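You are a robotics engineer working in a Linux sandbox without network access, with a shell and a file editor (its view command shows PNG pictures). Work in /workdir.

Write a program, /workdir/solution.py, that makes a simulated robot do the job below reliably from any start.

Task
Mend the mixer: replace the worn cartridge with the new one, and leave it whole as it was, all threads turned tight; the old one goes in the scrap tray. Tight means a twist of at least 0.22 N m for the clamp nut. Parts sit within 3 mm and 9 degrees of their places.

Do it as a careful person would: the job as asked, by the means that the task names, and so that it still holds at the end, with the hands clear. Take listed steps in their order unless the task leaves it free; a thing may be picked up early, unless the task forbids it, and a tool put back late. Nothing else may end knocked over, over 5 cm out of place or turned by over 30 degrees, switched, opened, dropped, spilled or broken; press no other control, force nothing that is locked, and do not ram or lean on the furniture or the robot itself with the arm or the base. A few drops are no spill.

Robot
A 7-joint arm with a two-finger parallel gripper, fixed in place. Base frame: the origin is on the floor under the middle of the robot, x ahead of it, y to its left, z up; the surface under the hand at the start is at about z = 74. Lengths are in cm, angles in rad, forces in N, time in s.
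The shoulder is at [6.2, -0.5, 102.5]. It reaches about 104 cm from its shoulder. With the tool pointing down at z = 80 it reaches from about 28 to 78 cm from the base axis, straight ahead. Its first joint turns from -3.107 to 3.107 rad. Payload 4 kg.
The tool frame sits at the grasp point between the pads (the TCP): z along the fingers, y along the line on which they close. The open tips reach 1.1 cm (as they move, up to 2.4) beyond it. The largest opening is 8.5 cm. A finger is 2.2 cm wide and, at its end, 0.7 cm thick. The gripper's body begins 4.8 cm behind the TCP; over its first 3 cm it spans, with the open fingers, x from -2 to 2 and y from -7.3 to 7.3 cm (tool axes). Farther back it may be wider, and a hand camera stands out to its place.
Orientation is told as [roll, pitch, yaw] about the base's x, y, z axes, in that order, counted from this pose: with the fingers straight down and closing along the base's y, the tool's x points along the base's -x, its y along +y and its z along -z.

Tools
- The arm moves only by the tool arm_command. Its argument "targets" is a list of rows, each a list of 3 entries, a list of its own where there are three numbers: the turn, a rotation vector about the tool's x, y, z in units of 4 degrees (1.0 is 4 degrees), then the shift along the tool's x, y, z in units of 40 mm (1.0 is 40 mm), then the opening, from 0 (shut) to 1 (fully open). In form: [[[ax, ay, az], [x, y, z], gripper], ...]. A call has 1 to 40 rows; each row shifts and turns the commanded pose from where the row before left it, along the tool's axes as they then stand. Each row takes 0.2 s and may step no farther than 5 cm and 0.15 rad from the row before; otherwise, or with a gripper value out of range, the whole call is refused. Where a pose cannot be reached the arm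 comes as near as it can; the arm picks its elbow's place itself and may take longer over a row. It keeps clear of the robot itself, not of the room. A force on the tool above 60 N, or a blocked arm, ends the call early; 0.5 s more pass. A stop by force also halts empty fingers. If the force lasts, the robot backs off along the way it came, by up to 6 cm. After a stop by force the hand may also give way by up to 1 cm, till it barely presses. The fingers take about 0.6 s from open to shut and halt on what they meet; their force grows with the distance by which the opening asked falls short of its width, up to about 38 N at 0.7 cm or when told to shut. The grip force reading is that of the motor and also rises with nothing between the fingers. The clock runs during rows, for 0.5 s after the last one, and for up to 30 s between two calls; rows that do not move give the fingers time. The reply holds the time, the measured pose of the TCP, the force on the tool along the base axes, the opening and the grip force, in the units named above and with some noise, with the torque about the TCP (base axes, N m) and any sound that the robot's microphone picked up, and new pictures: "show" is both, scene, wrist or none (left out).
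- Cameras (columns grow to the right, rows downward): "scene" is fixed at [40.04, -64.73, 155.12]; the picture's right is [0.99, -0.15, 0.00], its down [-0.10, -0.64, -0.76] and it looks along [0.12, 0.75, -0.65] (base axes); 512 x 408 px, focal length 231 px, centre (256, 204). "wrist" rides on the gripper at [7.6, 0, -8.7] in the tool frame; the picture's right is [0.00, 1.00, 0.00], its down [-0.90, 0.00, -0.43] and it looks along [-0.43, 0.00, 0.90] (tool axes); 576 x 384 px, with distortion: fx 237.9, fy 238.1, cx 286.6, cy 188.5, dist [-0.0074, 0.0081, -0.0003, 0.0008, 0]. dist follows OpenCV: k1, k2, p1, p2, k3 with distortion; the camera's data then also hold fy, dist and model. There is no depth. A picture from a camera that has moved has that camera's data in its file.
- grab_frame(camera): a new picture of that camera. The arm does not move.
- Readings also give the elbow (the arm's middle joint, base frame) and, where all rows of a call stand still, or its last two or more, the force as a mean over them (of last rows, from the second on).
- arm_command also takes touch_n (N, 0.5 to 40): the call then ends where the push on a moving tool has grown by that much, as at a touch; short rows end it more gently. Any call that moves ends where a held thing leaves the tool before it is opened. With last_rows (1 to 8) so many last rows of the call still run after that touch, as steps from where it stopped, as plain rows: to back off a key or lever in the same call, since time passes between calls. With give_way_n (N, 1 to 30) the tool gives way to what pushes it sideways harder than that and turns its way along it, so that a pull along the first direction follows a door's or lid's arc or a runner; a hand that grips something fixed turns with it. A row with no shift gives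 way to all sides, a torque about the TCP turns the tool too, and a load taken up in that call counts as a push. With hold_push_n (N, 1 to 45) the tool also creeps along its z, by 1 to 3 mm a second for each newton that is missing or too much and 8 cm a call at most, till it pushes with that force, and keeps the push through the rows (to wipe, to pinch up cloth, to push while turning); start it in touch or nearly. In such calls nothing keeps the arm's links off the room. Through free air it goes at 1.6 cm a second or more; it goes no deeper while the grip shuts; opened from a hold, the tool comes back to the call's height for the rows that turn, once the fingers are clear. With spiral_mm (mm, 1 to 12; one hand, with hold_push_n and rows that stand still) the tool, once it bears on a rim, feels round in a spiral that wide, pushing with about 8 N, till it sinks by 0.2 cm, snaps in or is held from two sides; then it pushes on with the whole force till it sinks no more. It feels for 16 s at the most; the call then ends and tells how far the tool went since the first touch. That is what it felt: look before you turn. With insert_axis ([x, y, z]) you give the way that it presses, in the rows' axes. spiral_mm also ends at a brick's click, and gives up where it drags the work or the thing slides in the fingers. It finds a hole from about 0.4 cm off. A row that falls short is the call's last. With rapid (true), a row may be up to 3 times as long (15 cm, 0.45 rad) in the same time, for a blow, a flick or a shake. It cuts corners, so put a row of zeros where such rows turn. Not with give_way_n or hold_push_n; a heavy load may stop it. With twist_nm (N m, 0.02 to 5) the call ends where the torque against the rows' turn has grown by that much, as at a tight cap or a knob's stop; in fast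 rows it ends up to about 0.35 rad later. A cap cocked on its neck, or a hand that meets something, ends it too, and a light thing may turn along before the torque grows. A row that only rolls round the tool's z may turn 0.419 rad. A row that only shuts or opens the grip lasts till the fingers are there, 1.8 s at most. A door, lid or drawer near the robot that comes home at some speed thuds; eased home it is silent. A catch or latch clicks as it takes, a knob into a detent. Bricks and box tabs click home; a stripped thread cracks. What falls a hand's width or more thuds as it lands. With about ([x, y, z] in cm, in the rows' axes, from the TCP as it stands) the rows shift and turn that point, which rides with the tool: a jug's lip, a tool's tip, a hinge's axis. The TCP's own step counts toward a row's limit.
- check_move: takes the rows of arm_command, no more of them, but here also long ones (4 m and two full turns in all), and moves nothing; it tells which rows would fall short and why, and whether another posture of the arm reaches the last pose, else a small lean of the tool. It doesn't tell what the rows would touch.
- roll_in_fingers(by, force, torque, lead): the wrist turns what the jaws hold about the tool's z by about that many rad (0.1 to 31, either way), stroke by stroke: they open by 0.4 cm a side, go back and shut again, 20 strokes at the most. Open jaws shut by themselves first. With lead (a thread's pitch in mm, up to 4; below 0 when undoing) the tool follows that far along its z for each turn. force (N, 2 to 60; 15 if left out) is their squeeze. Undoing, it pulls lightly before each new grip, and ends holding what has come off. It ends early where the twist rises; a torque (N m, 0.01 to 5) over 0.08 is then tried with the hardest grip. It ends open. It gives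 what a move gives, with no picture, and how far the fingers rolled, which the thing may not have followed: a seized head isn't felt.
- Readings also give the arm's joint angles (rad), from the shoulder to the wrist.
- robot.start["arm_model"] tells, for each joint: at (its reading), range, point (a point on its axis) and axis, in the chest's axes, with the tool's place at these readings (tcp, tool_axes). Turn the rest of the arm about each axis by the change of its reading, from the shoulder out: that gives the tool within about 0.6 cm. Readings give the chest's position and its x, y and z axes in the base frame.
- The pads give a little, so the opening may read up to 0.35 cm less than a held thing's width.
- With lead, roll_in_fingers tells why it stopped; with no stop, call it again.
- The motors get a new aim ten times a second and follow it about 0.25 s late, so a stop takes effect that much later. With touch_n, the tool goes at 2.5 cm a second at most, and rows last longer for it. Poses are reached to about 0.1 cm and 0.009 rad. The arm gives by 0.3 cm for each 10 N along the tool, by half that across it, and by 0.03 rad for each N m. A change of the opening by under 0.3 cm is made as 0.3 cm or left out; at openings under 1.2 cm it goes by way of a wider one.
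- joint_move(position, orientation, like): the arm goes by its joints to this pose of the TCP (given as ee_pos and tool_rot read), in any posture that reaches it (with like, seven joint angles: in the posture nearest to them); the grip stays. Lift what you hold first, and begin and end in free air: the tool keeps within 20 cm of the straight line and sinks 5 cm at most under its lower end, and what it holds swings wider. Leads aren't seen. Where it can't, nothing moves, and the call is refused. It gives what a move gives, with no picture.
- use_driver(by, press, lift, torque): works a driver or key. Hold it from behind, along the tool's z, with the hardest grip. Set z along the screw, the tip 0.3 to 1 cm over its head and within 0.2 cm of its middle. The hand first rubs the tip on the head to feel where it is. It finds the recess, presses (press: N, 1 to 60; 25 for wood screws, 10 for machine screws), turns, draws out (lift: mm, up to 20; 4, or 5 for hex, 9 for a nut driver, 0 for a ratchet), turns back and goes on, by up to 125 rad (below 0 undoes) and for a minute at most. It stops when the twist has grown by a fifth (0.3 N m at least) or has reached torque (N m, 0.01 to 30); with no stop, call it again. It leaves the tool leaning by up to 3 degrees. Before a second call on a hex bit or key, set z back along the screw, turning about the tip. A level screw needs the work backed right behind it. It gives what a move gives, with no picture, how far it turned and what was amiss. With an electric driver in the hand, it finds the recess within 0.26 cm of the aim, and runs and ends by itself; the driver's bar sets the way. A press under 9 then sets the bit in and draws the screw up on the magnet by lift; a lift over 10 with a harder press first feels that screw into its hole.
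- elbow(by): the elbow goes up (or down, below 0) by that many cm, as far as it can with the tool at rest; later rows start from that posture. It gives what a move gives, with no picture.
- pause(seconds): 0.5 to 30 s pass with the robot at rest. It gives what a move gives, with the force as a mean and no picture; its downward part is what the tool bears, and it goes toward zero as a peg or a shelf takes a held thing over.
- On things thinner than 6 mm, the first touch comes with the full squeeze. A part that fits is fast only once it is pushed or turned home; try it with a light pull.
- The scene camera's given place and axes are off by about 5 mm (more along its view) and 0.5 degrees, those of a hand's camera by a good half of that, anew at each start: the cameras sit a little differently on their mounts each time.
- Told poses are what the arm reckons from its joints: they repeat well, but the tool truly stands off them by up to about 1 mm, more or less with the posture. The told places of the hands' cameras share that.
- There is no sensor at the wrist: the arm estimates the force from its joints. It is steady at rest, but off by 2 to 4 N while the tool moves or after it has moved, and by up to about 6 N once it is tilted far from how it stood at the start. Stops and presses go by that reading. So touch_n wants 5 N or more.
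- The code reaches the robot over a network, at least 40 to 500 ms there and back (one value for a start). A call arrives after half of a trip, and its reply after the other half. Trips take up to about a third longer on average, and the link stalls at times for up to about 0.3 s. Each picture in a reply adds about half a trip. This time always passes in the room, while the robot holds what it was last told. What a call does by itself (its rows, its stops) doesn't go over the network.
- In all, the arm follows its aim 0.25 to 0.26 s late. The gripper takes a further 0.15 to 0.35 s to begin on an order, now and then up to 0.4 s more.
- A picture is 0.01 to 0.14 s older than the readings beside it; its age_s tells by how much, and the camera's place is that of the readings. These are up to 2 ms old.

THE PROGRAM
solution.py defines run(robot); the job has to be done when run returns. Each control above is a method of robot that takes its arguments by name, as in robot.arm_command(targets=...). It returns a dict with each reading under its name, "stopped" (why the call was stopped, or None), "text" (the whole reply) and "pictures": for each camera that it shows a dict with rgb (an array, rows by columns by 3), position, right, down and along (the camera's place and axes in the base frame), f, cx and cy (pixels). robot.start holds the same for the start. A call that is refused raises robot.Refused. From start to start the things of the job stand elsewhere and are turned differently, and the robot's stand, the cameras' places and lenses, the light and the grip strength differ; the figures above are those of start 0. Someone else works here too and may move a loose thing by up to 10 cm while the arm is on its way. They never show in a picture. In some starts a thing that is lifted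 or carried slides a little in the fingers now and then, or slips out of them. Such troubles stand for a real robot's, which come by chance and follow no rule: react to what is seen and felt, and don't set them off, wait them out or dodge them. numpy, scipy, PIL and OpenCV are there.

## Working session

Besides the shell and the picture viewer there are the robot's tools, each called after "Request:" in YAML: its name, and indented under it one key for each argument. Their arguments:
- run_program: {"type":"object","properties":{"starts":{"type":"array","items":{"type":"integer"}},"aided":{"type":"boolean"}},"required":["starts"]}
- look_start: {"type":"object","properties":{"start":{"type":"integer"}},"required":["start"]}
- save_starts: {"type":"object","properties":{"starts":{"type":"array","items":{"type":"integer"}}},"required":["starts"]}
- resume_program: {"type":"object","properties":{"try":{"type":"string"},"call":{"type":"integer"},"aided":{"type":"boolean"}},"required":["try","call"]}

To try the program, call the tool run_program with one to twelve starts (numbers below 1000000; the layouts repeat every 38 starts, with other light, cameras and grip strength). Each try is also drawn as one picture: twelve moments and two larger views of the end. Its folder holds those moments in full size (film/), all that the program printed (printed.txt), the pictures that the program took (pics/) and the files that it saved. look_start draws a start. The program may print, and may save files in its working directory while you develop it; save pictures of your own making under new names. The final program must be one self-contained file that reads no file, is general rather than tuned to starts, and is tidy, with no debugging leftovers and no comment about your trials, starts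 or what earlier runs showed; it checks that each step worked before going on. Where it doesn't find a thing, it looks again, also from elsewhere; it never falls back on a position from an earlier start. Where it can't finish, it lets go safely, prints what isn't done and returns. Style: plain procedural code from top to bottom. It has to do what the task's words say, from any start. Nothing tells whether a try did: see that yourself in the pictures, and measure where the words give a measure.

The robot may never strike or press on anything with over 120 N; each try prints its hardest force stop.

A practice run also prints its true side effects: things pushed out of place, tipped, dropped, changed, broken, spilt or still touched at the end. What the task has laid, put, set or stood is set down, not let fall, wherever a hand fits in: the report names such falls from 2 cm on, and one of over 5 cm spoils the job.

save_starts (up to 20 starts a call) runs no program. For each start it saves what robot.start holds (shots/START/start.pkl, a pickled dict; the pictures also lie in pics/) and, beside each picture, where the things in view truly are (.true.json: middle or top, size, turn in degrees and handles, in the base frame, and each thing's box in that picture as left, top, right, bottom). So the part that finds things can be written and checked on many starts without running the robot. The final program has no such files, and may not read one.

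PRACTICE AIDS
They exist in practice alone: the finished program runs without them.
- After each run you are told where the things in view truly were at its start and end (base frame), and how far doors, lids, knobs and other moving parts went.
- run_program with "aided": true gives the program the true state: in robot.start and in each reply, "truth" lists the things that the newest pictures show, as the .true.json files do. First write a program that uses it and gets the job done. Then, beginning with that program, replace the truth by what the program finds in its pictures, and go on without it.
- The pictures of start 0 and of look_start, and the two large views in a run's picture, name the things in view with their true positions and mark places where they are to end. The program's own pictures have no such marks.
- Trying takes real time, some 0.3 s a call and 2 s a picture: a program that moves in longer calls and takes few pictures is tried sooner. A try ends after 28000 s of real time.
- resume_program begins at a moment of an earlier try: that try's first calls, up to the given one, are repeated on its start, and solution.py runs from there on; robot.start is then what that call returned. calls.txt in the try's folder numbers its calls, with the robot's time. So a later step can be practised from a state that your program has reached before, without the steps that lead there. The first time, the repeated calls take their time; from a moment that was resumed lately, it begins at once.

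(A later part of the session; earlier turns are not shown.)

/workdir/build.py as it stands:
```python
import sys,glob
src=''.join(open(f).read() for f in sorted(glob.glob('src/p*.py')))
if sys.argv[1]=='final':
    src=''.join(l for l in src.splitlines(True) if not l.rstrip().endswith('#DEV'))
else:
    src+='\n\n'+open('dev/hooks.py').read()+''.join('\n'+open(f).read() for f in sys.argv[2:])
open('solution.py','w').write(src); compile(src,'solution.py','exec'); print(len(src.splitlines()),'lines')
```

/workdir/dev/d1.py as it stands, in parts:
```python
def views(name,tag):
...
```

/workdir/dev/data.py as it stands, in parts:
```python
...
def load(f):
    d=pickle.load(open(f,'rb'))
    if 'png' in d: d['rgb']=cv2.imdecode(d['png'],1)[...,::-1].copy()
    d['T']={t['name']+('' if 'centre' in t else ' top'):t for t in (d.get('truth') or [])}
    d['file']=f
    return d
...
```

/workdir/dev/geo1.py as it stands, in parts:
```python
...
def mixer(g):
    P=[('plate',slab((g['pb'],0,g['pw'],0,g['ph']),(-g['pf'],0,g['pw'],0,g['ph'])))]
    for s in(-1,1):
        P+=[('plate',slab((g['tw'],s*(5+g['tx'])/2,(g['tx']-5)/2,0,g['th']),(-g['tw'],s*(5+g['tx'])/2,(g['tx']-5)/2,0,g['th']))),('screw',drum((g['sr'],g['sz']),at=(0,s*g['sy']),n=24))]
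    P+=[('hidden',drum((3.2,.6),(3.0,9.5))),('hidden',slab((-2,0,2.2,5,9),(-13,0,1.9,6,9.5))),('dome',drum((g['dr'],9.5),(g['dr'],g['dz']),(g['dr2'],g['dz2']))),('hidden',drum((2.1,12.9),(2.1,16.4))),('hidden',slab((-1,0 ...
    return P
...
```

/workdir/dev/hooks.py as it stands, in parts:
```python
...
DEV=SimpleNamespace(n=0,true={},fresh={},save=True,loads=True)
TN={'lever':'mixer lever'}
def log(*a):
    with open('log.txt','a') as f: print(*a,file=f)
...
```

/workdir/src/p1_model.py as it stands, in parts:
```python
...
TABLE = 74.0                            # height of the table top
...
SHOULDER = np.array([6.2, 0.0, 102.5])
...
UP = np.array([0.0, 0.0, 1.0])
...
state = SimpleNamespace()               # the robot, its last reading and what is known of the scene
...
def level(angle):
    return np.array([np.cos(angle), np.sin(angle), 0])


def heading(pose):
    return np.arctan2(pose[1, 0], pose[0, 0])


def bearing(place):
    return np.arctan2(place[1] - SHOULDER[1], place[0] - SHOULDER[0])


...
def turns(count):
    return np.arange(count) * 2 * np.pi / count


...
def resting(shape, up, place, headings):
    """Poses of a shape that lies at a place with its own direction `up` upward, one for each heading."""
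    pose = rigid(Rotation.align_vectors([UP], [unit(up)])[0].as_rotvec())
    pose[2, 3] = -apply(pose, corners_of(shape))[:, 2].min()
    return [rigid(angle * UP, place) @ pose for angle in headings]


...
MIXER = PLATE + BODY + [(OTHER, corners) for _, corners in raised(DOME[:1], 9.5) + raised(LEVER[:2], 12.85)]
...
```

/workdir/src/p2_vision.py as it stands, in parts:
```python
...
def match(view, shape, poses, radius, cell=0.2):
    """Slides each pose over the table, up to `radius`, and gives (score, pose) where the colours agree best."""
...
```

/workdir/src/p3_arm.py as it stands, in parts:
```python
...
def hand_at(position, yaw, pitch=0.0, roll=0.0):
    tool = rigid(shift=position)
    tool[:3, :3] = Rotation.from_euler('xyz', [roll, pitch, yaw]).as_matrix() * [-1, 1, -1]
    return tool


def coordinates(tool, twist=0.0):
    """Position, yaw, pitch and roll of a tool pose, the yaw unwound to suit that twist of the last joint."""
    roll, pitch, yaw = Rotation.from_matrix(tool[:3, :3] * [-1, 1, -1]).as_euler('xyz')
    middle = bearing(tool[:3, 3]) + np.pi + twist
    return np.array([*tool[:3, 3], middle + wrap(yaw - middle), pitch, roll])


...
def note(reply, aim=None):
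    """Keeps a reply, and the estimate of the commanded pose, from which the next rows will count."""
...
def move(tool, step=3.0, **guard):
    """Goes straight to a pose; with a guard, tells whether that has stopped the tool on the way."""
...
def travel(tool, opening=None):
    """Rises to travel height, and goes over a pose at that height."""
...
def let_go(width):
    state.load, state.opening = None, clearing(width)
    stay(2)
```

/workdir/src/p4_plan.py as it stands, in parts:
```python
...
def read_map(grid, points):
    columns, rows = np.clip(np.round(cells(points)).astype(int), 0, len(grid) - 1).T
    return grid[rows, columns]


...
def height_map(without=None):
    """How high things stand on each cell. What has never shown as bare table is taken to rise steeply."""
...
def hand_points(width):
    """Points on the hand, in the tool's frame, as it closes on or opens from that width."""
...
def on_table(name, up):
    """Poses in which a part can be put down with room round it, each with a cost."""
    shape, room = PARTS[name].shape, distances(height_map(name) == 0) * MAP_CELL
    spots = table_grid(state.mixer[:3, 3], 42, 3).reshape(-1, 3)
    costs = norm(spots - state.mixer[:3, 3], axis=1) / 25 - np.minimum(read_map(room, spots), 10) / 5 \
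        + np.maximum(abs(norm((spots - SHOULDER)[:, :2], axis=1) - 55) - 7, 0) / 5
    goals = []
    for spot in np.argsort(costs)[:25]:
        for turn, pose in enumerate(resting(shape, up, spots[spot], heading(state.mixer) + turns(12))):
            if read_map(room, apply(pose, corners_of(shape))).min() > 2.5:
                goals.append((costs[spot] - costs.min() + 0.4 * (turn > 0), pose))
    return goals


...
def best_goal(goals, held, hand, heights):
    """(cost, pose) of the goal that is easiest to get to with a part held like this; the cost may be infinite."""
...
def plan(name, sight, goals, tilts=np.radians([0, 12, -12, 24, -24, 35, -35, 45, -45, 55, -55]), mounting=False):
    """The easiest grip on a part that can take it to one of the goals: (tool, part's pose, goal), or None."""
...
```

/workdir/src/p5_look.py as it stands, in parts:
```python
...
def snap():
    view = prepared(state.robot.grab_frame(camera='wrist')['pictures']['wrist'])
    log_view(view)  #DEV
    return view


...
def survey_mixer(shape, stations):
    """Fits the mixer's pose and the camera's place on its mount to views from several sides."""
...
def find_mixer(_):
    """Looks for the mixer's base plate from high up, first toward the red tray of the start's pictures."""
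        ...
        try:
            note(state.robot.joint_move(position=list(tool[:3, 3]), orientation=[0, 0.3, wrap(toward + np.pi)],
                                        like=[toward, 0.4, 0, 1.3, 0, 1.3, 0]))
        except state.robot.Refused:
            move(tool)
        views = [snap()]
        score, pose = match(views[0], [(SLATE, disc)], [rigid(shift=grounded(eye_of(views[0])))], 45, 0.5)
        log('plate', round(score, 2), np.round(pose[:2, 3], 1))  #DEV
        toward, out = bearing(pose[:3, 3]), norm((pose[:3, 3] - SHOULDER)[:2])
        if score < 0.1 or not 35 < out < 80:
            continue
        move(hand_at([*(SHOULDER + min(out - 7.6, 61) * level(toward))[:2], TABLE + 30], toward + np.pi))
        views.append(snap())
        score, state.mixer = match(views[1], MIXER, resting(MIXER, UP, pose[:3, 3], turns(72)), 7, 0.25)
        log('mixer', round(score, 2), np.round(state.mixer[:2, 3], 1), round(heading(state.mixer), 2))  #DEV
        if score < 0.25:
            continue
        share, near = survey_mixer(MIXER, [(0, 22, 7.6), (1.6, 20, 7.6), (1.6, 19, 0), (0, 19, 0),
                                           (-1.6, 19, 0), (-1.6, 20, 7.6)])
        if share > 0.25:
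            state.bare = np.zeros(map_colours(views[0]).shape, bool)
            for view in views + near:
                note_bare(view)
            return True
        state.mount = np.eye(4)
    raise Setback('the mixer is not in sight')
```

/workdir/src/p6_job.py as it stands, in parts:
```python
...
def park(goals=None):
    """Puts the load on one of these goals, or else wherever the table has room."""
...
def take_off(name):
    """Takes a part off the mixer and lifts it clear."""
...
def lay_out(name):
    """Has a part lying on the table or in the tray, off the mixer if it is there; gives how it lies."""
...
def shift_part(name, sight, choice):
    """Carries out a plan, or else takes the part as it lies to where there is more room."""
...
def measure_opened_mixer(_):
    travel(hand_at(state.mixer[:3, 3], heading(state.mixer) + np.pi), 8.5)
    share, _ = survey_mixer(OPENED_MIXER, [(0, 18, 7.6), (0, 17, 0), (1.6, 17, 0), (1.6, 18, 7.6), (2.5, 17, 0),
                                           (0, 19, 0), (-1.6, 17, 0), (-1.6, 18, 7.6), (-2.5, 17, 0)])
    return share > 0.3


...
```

```bash
cd /workdir && for s in 0 25; do grep -v "^      \.\|   way" runs/017_start$s/log.txt | cut -c1-200; echo; done; grep -B8 -A3 "SETBACK" runs/017_start25/log.txt | cut -c1-260
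```

```text
plate 0.27 [67.2 10.7]
mixer 0.26 [67.4 13.4] 0.0
MIXER share 0.70 [67.5  14.02] err (array([0.  , 0.02]), np.float64(-0.0)) mount [-0.01  0.06 -0.09] [ 0.18 -0.01  0.15]
SIGHT scrap tray merit 0.71 up [0. 0. 1.] [57.99 -7.56] err [-0.01 -0.06  0.  ] yaw err -90.9 true tilt 0
SIGHT new cartridge merit 0.83 up [0. 0. 1.] [70.66 -4.31] err [-0.01  0.01 -0.03] yaw err -0.1 true tilt 0
LOAD taken lever err [ 0.21  0.02 -0.11] yaw err 0.0 true tilt 3
LOAD over goal lever err [ 0.19  0.02 -0.08] yaw err 0.0 true tilt 3
   put down lever -0.17
SIGHT lever merit 0.78 up [0. 0. 1.] [58.38 29.1 ] err [-0.03 -0.02 -0.1 ] yaw err 0.3 true tilt 0
LOAD taken trim dome err [ 0.01  0.01 -0.04] yaw err 0.1 true tilt 0
LOAD over goal trim dome err [ 0.04  0.02 -0.05] yaw err 0.0 true tilt 1
   put down trim dome -0.02
SIGHT trim dome merit 0.85 up [0. 0. 1.] [52.31 41.09] err [-0.09  0.09 -0.06] yaw err -0.2 true tilt 0
MIXER share 0.83 [67.51 14.01] err (array([0.06, 0.01]), np.float64(0.1)) mount [-0.17  0.17 -0.19] [ 0.16 -0.04  0.03]
LOAD taken limit ring err [0.09 0.01 0.05] yaw err -0.0 true tilt 0
LOAD over goal limit ring err [0.08 0.06 0.13] yaw err -0.0 true tilt 0
   put down limit ring 0.08
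SIGHT limit ring merit 0.90 up [0. 0. 1.] [40.45 35.02] err [ 0.05  0.02 -0.02] yaw err -0.0 true tilt 0
LOAD taken clamp nut err [ 0.02 -0.04  0.17] yaw err -179.7 true tilt 1
LOAD over goal clamp nut err [-0.   -0.05  0.12] yaw err -179.9 true tilt 1
   put down clamp nut 0.19
SIGHT clamp nut merit 0.95 up [0. 0. 1.] [ 61.44 -24.91] err [ 0.04 -0.01 -0.07] yaw err -178.7 true tilt 0
SIGHT scrap tray merit 0.62 up [0. 0. 1.] [57.95 -7.39] err [-0.05  0.11 -0.  ] yaw err -91.3 true tilt 0
LOAD taken worn cartridge err [ 0.07 -0.01 -0.  ] yaw err 0.1 true tilt 0
LOAD over goal worn cartridge err [0.01 0.05 0.1 ] yaw err 0.1 true tilt 0
   put down worn cartridge 0.07
SIGHT worn cartridge merit 0.93 up [0. 0. 1.] [57.98 -7.36] err [ 0.03  0.04 -0.02] yaw err -0.0 true tilt 0
SIGHT new cartridge merit 0.83 up [0. 0. 1.] [70.66 -4.32] err [-0.01  0.01 -0.02] yaw err 0.1 true tilt 0
   hover share 0.86
LOAD picked new cartridge err [-0.01  0.02 -0.  ] yaw err 0.1 true tilt 0
LOAD over seat new cartridge err [0.03 0.06 0.03] yaw err -0.1 true tilt 0
   entry new cartridge 2.62
LOAD touch new cartridge err [-0.02  0.03 -0.01] yaw err -0.1 true tilt 0
   pushed -0.01
   pressed home new cartridge -0.02
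SIGHT clamp nut merit 0.94 up [0. 0. 1.] [ 61.45 -24.91] err [ 0.05 -0.01 -0.07] yaw err -178.7 true tilt 0
   hover share 0.87
LOAD picked clamp nut err [ 0.05  0.03 -0.02] yaw err -178.0 true tilt 0
LOAD over seat clamp nut err [ 0.09 -0.07  0.  ] yaw err -178.1 true tilt 0
   entry clamp nut 1.01
LOAD touch clamp nut err [-0.01 -0.03 -0.06] yaw err -178.0 true tilt 1
   after spiral 0.6
   pressed home clamp nut 0.04
SIGHT limit ring merit 0.91 up [0. 0. 1.] [40.47 35.01] err [ 0.07  0.01 -0.02] yaw err -0.2 true tilt 0
   hover share 0.91
LOAD picked limit ring err [0.02 0.03 0.02] yaw err -0.5 true tilt 0
LOAD over seat limit ring err [0.05 0.05 0.01] yaw err -0.3 true tilt 0
   entry limit ring 0.04
LOAD touch limit ring err [0.03 0.04 0.02] yaw err -0.8 true tilt 0
   pressed home limit ring 0.03
SIGHT trim dome merit 0.88 up [0. 0. 1.] [52.32 41.07] err [-0.08  0.07 -0.06] yaw err -0.1 true tilt 0
   hover share 0.73
LOAD picked trim dome err [ 0.01  0.01 -0.05] yaw err -0.4 true tilt 0
LOAD over seat trim dome err [ 0.02 -0.03 -0.06] yaw err 0.2 true tilt 1
   entry trim dome 0.13
LOAD touch trim dome err [ 0.03 -0.01 -0.03] yaw err 0.2 true tilt 0
   pressed home trim dome 0.08
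SIGHT lever merit 0.82 up [0. 0. 1.] [58.39 29.12] err [-0.02 -0.01 -0.1 ] yaw err 0.6 true tilt 0
   hover share 0.58
LOAD picked lever err [ 0.   -0.04 -0.05] yaw err 0.4 true tilt 0
LOAD over seat lever err [ 0.08  0.01 -0.01] yaw err -0.1 true tilt 0
   entry lever 0.21
LOAD touch lever err [ 0.02  0.02 -0.05] yaw err -0.1 true tilt 0
   pressed home lever 0.03

plate 0.2 [ 38.7 -54.4]
mixer 0.45 [ 39.6 -55.4] -0.79
MIXER share 0.65 [ 39.94 -55.48] err (array([-0.06,  0.02]), np.float64(0.2)) mount [-0.01 -0.03  0.04] [-0.02  0.13 -0.03]
SIGHT scrap tray merit 0.64 up [0. 0. 1.] [ 23.64 -59.68] err [-0.16  0.02  0.  ] yaw err 89.7 true tilt 0
SIGHT new cartridge merit 0.80 up [0. 0. 1.] [ 49.27 -47.44] err [ 0.06 -0.04 -0.02] yaw err -0.4 true tilt 0
LOAD taken lever err [-0.06  0.09 -0.01] yaw err 0.1 true tilt 3
LOAD over goal lever err [-0.05  0.02 -0.04] yaw err 0.1 true tilt 3
   put down lever -0.05
SIGHT lever merit 0.74 up [0. 0. 1.] [ 40.06 -37.55] err [ 0.    0.03 -0.1 ] yaw err 1.2 true tilt 0
LOAD taken trim dome err [-0.09 -0.01 -0.02] yaw err 0.1 true tilt 0
LOAD over goal trim dome err [-0.03 -0.02 -0.07] yaw err 5.0 true tilt 2
   put down trim dome -0.04
SIGHT trim dome merit 0.84 up [0. 0. 1.] [ 51.97 -34.46] err [-0.03  0.04 -0.06] yaw err 4.8 true tilt 0
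MIXER share 0.81 [ 39.95 -55.51] err (array([-0.04, -0.02]), np.float64(-0.0)) mount [0.03 0.01 0.27] [-0.07  0.18 -0.11]
LOAD taken limit ring err [-0.02 -0.    0.02] yaw err 0.1 true tilt 0
LOAD over goal limit ring err [ 0.05 -0.03  0.02] yaw err 0.2 true tilt 0
   put down limit ring 0.04
SIGHT limit ring merit 0.94 up [0. 0. 1.] [ 10.02 -49.39] err [ 0.02  0.01 -0.02] yaw err -0.0 true tilt 0
LOAD taken clamp nut err [0.01 0.08 0.03] yaw err 0.9 true tilt 0
LOAD over goal clamp nut err [ 0.01 -0.05  0.1 ] yaw err 1.1 true tilt 1
   put down clamp nut 0.11
SIGHT clamp nut merit 0.90 up [0. 0. 1.] [ 51.96 -19.54] err [ 0.06  0.06 -0.07] yaw err 1.1 true tilt 0
SIGHT scrap tray merit 0.55 up [0. 0. 1.] [ 23.58 -59.71] err [-0.22 -0.01 -0.  ] yaw err 89.6 true tilt 0
LOAD taken worn cartridge err [-0.05 -0.02 -0.01] yaw err 0.1 true tilt 0
LOAD over goal worn cartridge err [ 0.02  0.04 -0.06] yaw err -0.3 true tilt 0
   put down worn cartridge -0.01
SIGHT worn cartridge merit 0.95 up [0. 0. 1.] [ 23.51 -59.69] err [-0.05 -0.04 -0.02] yaw err -0.3 true tilt 0
SIGHT new cartridge merit 0.82 up [0. 0. 1.] [ 49.23 -47.44] err [ 0.03 -0.05 -0.02] yaw err -0.1 true tilt 0
   hover share 0.85
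LOAD picked new cartridge err [-0.    0.04  0.09] yaw err -0.2 true tilt 0
LOAD over seat new cartridge err [-0.04 -0.08  0.08] yaw err -0.1 true tilt 0
   entry new cartridge 2.71
LOAD touch new cartridge err [-0.06 -0.04  0.09] yaw err -0.2 true tilt 0
   pushed 0.08
   pressed home new cartridge 0.02
SIGHT clamp nut merit 0.88 up [0. 0. 1.] [ 51.97 -19.54] err [ 0.07  0.06 -0.07] yaw err 0.9 true tilt 0
   hover share 0.88
SETBACK the fingers have missed the clamp nut
SIGHT clamp nut merit 0.89 up [0. 0. 1.] [ 50.31 -14.38] err [ 0.01  0.02 -0.07] yaw err 0.2 true tilt 0
   hover share 0.89
LOAD picked clamp nut err [ 0.    0.01 -0.03] yaw err -0.0 true tilt 0
LOAD over seat clamp nut err [-0.03 -0.06 -0.08] yaw err -0.0 true tilt 0
   entry clamp nut 0.59
LOAD touch clamp nut err [-0.07 -0.03  0.02] yaw err 4.0 true tilt 0
   pressed home clamp nut 0.09
SIGHT limit ring merit 0.94 up [0. 0. 1.] [ 10.01 -49.4 ] err [ 0.01  0.   -0.02] yaw err -0.1 true tilt 0
   hover share 0.95
LOAD picked limit ring err [ 0.01 -0.02 -0.01] yaw err -0.2 true tilt 0
LOAD over seat limit ring err [-0.06 -0.05 -0.01] yaw err -0.1 true tilt 0
   entry limit ring 0.01
LOAD touch limit ring err [-0.03  0.01 -0.01] yaw err -0.1 true tilt 0
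   pressed home limit ring 0.06
SIGHT trim dome merit 0.88 up [0. 0. 1.] [ 51.96 -34.48] err [-0.04  0.02 -0.06] yaw err 5.2 true tilt 0
   hover share 0.75
LOAD picked trim dome err [-0.06 -0.   -0.04] yaw err 5.5 true tilt 0
LOAD over seat trim dome err [-0.    0.01  0.02] yaw err 10.0 true tilt 0
   entry trim dome 0.15
LOAD touch trim dome err [-0.06  0.04 -0.01] yaw err 10.0 true tilt 0
   pressed home trim dome 0.1
SIGHT lever merit 0.76 up [0. 0. 1.] [ 40.05 -37.57] err [ 0.    0.02 -0.1 ] yaw err 1.0 true tilt 0
   hover share 0.58
LOAD picked lever err [-0.04  0.02 -0.11] yaw err 1.5 true tilt 0
LOAD over seat lever err [-0.13  0.04 -0.04] yaw err 1.1 true tilt 0
   entry lever 0.15
LOAD touch lever err [-0.05 -0.03 -0.11] yaw err 1.1 true tilt 0
   pressed home lever 0.06

      . travel<pick_up t 441.4 p [51.97, -19.56, 93.41] [-0.001, 0.0, 2.349] F [-1.5, 0.7, -0.6] w 7.13 j [-0.3  0.5  0.2  1.5 -0.1  1.1 -0.3]  
      . pick_up<install t 446.0 p [51.93, -19.54, 83.43] [-0.002, -0.002, 2.352] F [-1.4, -1.1, 1.0] w 7.13 j [-0.3  0.7  0.2  1.6 -0.1  0.9 -0.3]  
      . picture 59 pick_up-install
   hover share 0.88
      . lower<grasp t 447.9 p [51.94, -19.55, 80.41] [-0.002, -0.002, 2.352] F [-2.3, -1.0, 1.4] w 7.13 j [-0.3  0.7  0.2  1.6 -0.2  0.8 -0.3]  
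      . lower<grasp t 451.8 p [51.96, -19.59, 76.45] [-0.002, 0.0, 2.352] F [0.0, -0.7, 1.6] w 7.13 j [-0.3  0.8  0.1  1.7 -0.2  0.7 -0.2]  
      . grasp<pick_up t 453.6 p [51.96, -19.59, 76.46] [-0.002, 0.0, 2.352] F [0.1, -0.7, 1.7] w 0.0 j [-0.3  0.8  0.1  1.7 -0.2  0.7 -0.2]  
      . let_go<grasp t 455.4 p [51.96, -19.59, 76.46] [-0.002, 0.0, 2.352] F [-0.2, -0.6, 1.6] w 7.19 j [-0.3  0.8  0.1  1.7 -0.2  0.7 -0.2]  
SETBACK the fingers have missed the clamp nut
      . travel<look_from t 457.8 p [51.99, -19.53, 93.46] [-0.002, 0.0, 2.352] F [-2.5, -1.0, 1.0] w 7.19 j [-0.3  0.5  0.2  1.5 -0.1  1.1 -0.3]  
      . travel<look_from t 459.0 p [44.92, -16.58, 93.49] [0.0, 0.002, 2.742] F [-0.6, -0.4, 0.3] w 8.51 j [-0.3  0.4  0.1  1.8 -0.   1.   0.1]  
      . picture 60 look_from-inspect
```

View /workdir/runs/017_start0/film.png

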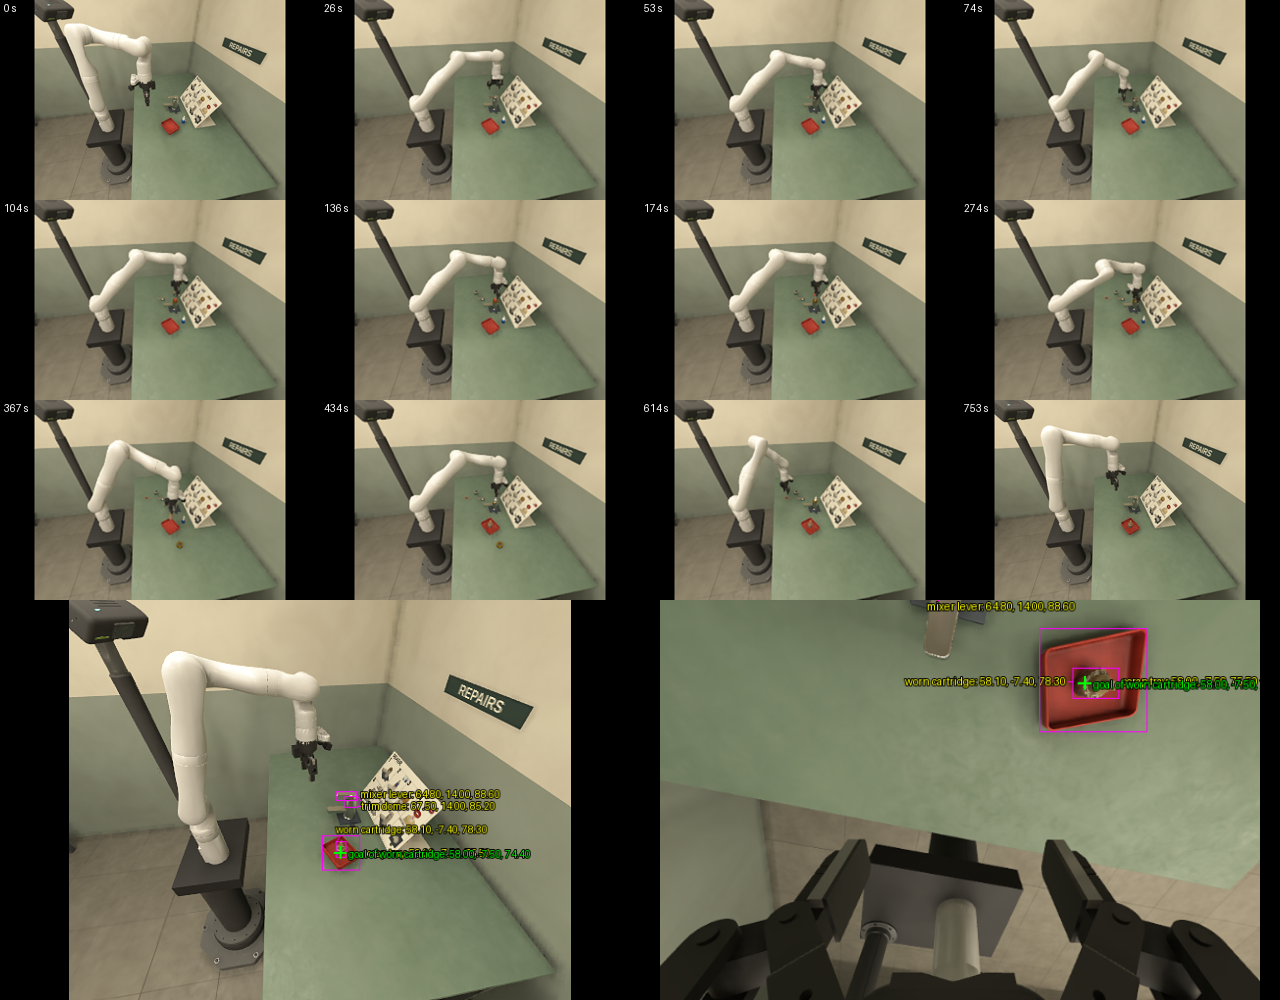

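```bash
cd /workdir && python - <<'E'
s=open('src/p5_look.py').read()
old=s[s.index("        toward, out = bearing(pose[:3, 3])"):s.index("        share, near = survey_mixer")]
new='''        for height, least in ((30, 0.1), (22, 0.15)):
            toward, out = bearing(pose[:3, 3]), norm((pose[:3, 3] - SHOULDER)[:2])
            if score > least and 35 < out < 80:
                move(hand_at([*(SHOULDER + min(out - 7.6, 62) * level(toward))[:2], TABLE + height], toward + np.pi))
                views.append(snap())
                score, pose = match(views[-1], MIXER, resting(MIXER, UP, pose[:3, 3], turns(72)), 7, 0.25)
                log('mixer', round(score, 2), np.round(pose[:2, 3], 1), round(heading(pose), 2))  #DEV
        if score < 0.25 or len(views) < 3:
            continue
        state.mixer = pose
'''
s=s.replace(old,new)
s=s.replace("""survey_mixer(MIXER, [(0, 22, 7.6), (1.6, 20, 7.6), (1.6, 19, 0), (0, 19, 0),
                                           (-1.6, 19, 0), (-1.6, 20, 7.6)])""","""survey_mixer(MIXER, [(0, 20, 7.6), (1.6, 20, 7.6), (1.6, 19, 0), (0, 19, 0),
                                           (-1.6, 19, 0), (-1.6, 20, 7.6)])""")
open('src/p5_look.py','w').write(s)
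s=open('src/p4_plan.py').read()
s=s.replace("""    costs = norm(spots - state.mixer[:3, 3], axis=1) / 25 - np.minimum(read_map(room, spots), 10) / 5 \\
        + np.maximum(abs(norm((spots - SHOULDER)[:, :2], axis=1) - 55) - 7, 0) / 5
""","""    costs = norm(spots - state.mixer[:3, 3], axis=1) / 20 - np.minimum(read_map(room, spots), 8) / 3 \\
        + np.maximum(abs(norm((spots - SHOULDER)[:, :2], axis=1) - 54) - 10, 0) / 5
""").replace("np.argsort(costs)[:25]","np.argsort(costs)[:40]")
open('src/p4_plan.py','w').write(s)
E
cat > dev/x_drop.py <<'E'
# experiment: let each part fall from the hand, then stand it up again
def stand(name):
    sight=lay_out(name)
    t=DEV.fresh.get(TN.get(name,name))
    log('STATE',name,sight.way.up,t and t['tilt'])
    if sight.way.then is None: return True
    shift_part(name,sight,plan(name,sight,on_table(name,sight.way.then)))
    return False
def run(robot):
    state.robot, state.mount, state.opening, state.load, state.poses = robot, np.eye(4), 8.5, None, {}
    state.mounted=set(); state.handled=set(); note(robot.start)
    rng=np.random.default_rng(int(abs(robot.start['ee_pos'][1])*100))
    find_mixer(0); lay_out('scrap tray'); lay_out('new cartridge')
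    out=[]
    for name in ('lever','trim dome','limit ring','clamp nut','worn cartridge'):
        if name=='limit ring': measure_opened_mixer(0)
        try:
            take_off(name)
            cost,goal=best_goal(on_table(name,UP),state.load.held,hand_points(state.load.width),height_map())
            tool=goal@inv(state.load.held); travel(tool)
            c=coordinates(state.aim)
            move(hand_at(c[:3]-rng.uniform(0,9)*UP,c[3],rng.uniform(0.1,0.5),rng.uniform(-0.2,0.2)))
            let_go(state.load.width); note(robot.pause(seconds=3))
        except Setback as e: log('SETBACK',e)
        log('DROPPED',name)
        ok=False
        for k in range(6):
            try:
                if state.load: park()
                if stand(name): ok=True; break
            except Setback as e:
                log('SETBACK',e)
                if 'not in sight' in str(e): break
        out.append((name,ok,k))
    print(out)
E
python build.py dev dev/x_drop.py
```

```text
1089 lines
```

Request:
run_program:
  starts: [1,2,3,4,5,6,7,9]
  aided: true

```text
start 1: the program ran to its end; ended at 614 s after 245 calls; force stops 0; side effects: mx worn was dropped, not set down; picture: runs/018_start1/film.png
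truly, at the start (base frame, cm): new cartridge middle [60.5, -3.7, 77.9], turned -151.0 degrees; mixer lever middle [64.7, 9.0, 88.6], turned -90.0 degrees; trim dome middle [67.5, 9.0, 85.2], turned -90.0 degrees; scrap tray top [65.5, -21.0, 74.4], turned -90.0 degrees
truly, at the end (base frame, cm): new cartridge middle [63.5, -9.5, 76.0], turned -146.0 degrees; limit ring middle [73.8, -7.0, 74.5], turned -91.0 degrees; mixer lever middle [58.9, 25.4, 75.8], turned -79.0 degrees; clamp nut middle [62.7, 2.5, 75.5], turned -95.0 degrees; trim dome middle [41.4, -3.8, 75.7], turned 96.0 degrees; worn cartridge middle [51.6, -0.1, 77.9], turned -92.0 degrees; scrap tray top [65.5, -21.0, 74.4], turned -90.0 degrees; scrap tray middle [65.5, -21.0, 75.5], turned -90.0 degrees; mixer leaflet middle [91.0, 17.2, 87.3], turned -70.0 degrees
[('lever', True, 0), ('trim dome', False, 2), ('limit ring', True, 0), ('clamp nut', True, 0), ('worn cartridge', True, 0)]

start 2: the program ran to its end; ended at 1057 s after 508 calls; force stops 0; side effects: none; picture: runs/018_start2/film.png
truly, at the start (base frame, cm): new cartridge middle [62.3, -11.0, 77.9], turned -17.0 degrees; mixer lever middle [64.7, 9.0, 88.6], turned -90.0 degrees; trim dome middle [67.5, 9.0, 85.2], turned -90.0 degrees; scrap tray top [65.5, -21.0, 74.4], turned -90.0 degrees; scrap tray middle [65.5, -21.0, 75.5], turned -90.0 degrees
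truly, at the end (base frame, cm): new cartridge middle [62.5, -11.3, 77.9], turned -17.0 degrees; limit ring middle [55.7, 21.0, 74.5], turned -90.0 degrees; mixer lever middle [66.3, 25.5, 75.8], turned 123.0 degrees; trim dome middle [54.0, -3.3, 76.8], turned 90.0 degrees; worn cartridge middle [50.3, 14.8, 75.7], turned -90.0 degrees; scrap tray top [65.5, -21.0, 74.4], turned -90.0 degrees; scrap tray middle [65.5, -21.0, 75.5], turned -90.0 degrees; mixer leaflet middle [90.1, 10.1, 87.3], turned -76.0 degrees
[('lever', True, 1), ('trim dome', False, 5), ('limit ring', True, 0), ('clamp nut', False, 5), ('worn cartridge', False, 5)]

start 3: the program crashed; ended at 494 s after 237 calls; force stops 0; side effects: none; picture: runs/018_start3/film.png
truly, at the start (base frame, cm): new cartridge middle [51.7, 2.5, 77.9], turned 108.0 degrees; mixer lever middle [59.7, 9.0, 88.6], turned -90.0 degrees; trim dome middle [62.5, 9.0, 85.2], turned -90.0 degrees; scrap tray top [60.5, -21.0, 74.4], turned -90.0 degrees
truly, at the end (base frame, cm): new cartridge middle [51.7, 2.5, 77.9], turned 108.0 degrees; limit ring middle [62.5, 9.0, 85.8], turned -90.0 degrees; mixer lever middle [54.2, 24.2, 75.8], turned -94.0 degrees; clamp nut middle [62.5, 9.0, 84.4], turned -90.0 degrees; trim dome middle [56.3, -5.9, 75.7], turned -16.0 degrees; scrap tray top [60.5, -21.0, 74.4], turned -90.0 degrees; scrap tray middle [60.5, -21.0, 75.5], turned -90.0 degrees; mixer leaflet middle [85.8, 13.4, 87.3], turned -74.0 degrees
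Traceback (most recent call last):
  File "solution.py", line 1070, in run
    if name=='limit ring': measure_opened_mixer(0)
                           ~~~~~~~~~~~~~~~~~~~~^^^
  File "solution.py", line 949, in measure_opened_mixer
    travel(hand_at(state.mixer[:3, 3], heading(state.mixer) + np.pi), 8.5)
    ~~~~~~^^^^^^^^^^^^^^^^^^^^^^^^^^^^^^^^^^^^^^^^^^^^^^^^^^^^^^^^^^^^^^^^
  File "solution.py", line 437, in travel
    move(aloft(state.aim), step=2)
    ~~~~^^^^^^^^^^^^^^^^^^^^^^^^^^
  File "solution.py", line 423, in move
    raise Setback('the arm does not get to its aim')
<run_path>.Setback: the arm does not get to its aim

start 4: the program ran to its end; ended at 453 s after 182 calls; force stops 0; side effects: none; picture: runs/018_start4/film.png
truly, at the start (base frame, cm): new cartridge middle [54.3, -20.7, 77.9], turned 83.0 degrees; mixer lever middle [59.7, 4.0, 88.6], turned -90.0 degrees; trim dome middle [62.5, 4.0, 85.2], turned -90.0 degrees; scrap tray top [69.4, -12.3, 74.4], turned 177.0 degrees
truly, at the end (base frame, cm): new cartridge middle [54.1, -20.1, 77.9], turned 83.0 degrees; limit ring middle [52.9, 16.0, 74.5], turned -90.0 degrees; mixer lever middle [46.9, -7.4, 75.8], turned -91.0 degrees; clamp nut middle [56.9, 29.6, 74.9], turned 80.0 degrees; trim dome middle [62.5, 21.1, 75.7], turned -90.0 degrees; worn cartridge middle [47.9, 22.0, 77.9], turned -90.0 degrees; scrap tray top [69.4, -12.3, 74.4], turned 177.0 degrees
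[('lever', True, 1), ('trim dome', True, 0), ('limit ring', True, 0), ('clamp nut', True, 0), ('worn cartridge', True, 0)]

start 5: the program ran to its end; ended at 879 s after 391 calls; force stops 0; side effects: none; picture: runs/018_start5/film.png
truly, at the start (base frame, cm): new cartridge middle [64.3, 2.6, 77.9], turned 164.0 degrees; mixer lever middle [59.7, 19.0, 88.6], turned -90.0 degrees; trim dome middle [62.5, 19.0, 85.2], turned -90.0 degrees; scrap tray top [52.6, 0.2, 74.4], turned 97.0 degrees
truly, at the end (base frame, cm): new cartridge middle [64.3, 2.6, 77.9], turned 164.0 degrees; limit ring middle [71.8, -6.9, 74.5], turned -74.0 degrees; mixer lever middle [54.2, 34.1, 75.8], turned -75.0 degrees; clamp nut middle [48.3, 43.5, 76.4], turned 149.0 degrees; trim dome middle [41.6, 28.0, 75.7], turned 33.0 degrees; worn cartridge middle [64.4, -14.9, 77.9], turned -96.0 degrees; scrap tray top [52.6, 0.2, 74.4], turned 97.0 degrees; scrap tray middle [52.6, 0.2, 75.5], turned 97.0 degrees
[('lever', True, 3), ('trim dome', True, 4), ('limit ring', True, 0), ('clamp nut', False, 5), ('worn cartridge', True, 0)]

start 6: the program ran to its end; ended at 554 s after 242 calls; force stops 0; side effects: none; picture: runs/018_start6/film.png
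truly, at the start (base frame, cm): new cartridge middle [61.7, -12.8, 77.9], turned 143.0 degrees; mixer lever middle [59.7, 4.0, 88.6], turned -90.0 degrees; trim dome middle [62.5, 4.0, 85.2], turned -90.0 degrees; scrap tray top [60.5, -26.0, 74.4], turned -90.0 degrees
truly, at the end (base frame, cm): new cartridge middle [61.7, -12.8, 77.9], turned 143.0 degrees; limit ring middle [60.0, 18.1, 74.5], turned -94.0 degrees; mixer lever middle [78.4, 10.9, 75.6], turned -74.0 degrees; clamp nut middle [54.4, -7.3, 74.9], turned 90.0 degrees; trim dome middle [72.5, 16.4, 75.7], turned -103.0 degrees; worn cartridge middle [48.8, 17.5, 77.9], turned -85.0 degrees; scrap tray top [60.5, -26.0, 74.4], turned -90.0 degrees; mixer leaflet middle [88.8, 8.3, 87.3], turned -100.0 degrees
[('lever', False, 5), ('trim dome', False, 5), ('limit ring', True, 0), ('clamp nut', True, 0), ('worn cartridge', True, 0)]

start 7: the program crashed; ended at 460 s after 200 calls; force stops 0; side effects: none; picture: runs/018_start7/film.png
truly, at the start (base frame, cm): new cartridge middle [59.0, -4.3, 77.9], turned -112.0 degrees; mixer lever middle [69.7, 4.0, 88.6], turned -90.0 degrees; trim dome middle [72.5, 4.0, 85.2], turned -90.0 degrees; scrap tray top [70.5, -26.0, 74.4], turned -90.0 degrees
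truly, at the end (base frame, cm): new cartridge middle [59.0, -4.3, 77.9], turned -112.0 degrees; mixer lever middle [57.4, -14.6, 75.8], turned 91.0 degrees; clamp nut middle [72.5, 4.0, 84.4], turned -90.0 degrees; trim dome middle [49.9, 9.4, 76.8], turned -90.0 degrees; scrap tray top [70.5, -26.0, 74.4], turned -90.0 degrees; mixer leaflet middle [95.3, 8.5, 87.3], turned -94.0 degrees; scrap tray middle [70.5, -26.0, 75.5], turned -90.0 degrees
Traceback (most recent call last):
  File "solution.py", line 1070, in run
    if name=='limit ring': measure_opened_mixer(0)
                           ~~~~~~~~~~~~~~~~~~~~^^^
  File "solution.py", line 949, in measure_opened_mixer
    travel(hand_at(state.mixer[:3, 3], heading(state.mixer) + np.pi), 8.5)
    ~~~~~~^^^^^^^^^^^^^^^^^^^^^^^^^^^^^^^^^^^^^^^^^^^^^^^^^^^^^^^^^^^^^^^^
  File "solution.py", line 437, in travel
    move(aloft(state.aim), step=2)
    ~~~~^^^^^^^^^^^^^^^^^^^^^^^^^^
  File "solution.py", line 423, in move
    raise Setback('the arm does not get to its aim')
<run_path>.Setback: the arm does not get to its aim

start 9: the program ran to its end; ended at 443 s after 184 calls; force stops 0; side effects: none; picture: runs/018_start9/film.png
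truly, at the start (base frame, cm): new cartridge middle [67.9, -10.4, 77.9], turned 145.0 degrees; mixer lever middle [59.7, 4.0, 88.6], turned -90.0 degrees; trim dome middle [62.5, 4.0, 85.2], turned -90.0 degrees; scrap tray top [60.5, -26.0, 74.4], turned -90.0 degrees
truly, at the end (base frame, cm): 
[('lever', True, 1), ('trim dome', False, 5), ('limit ring', True, 0), ('clamp nut', True, 0), ('worn cartridge', True, 0)]
```

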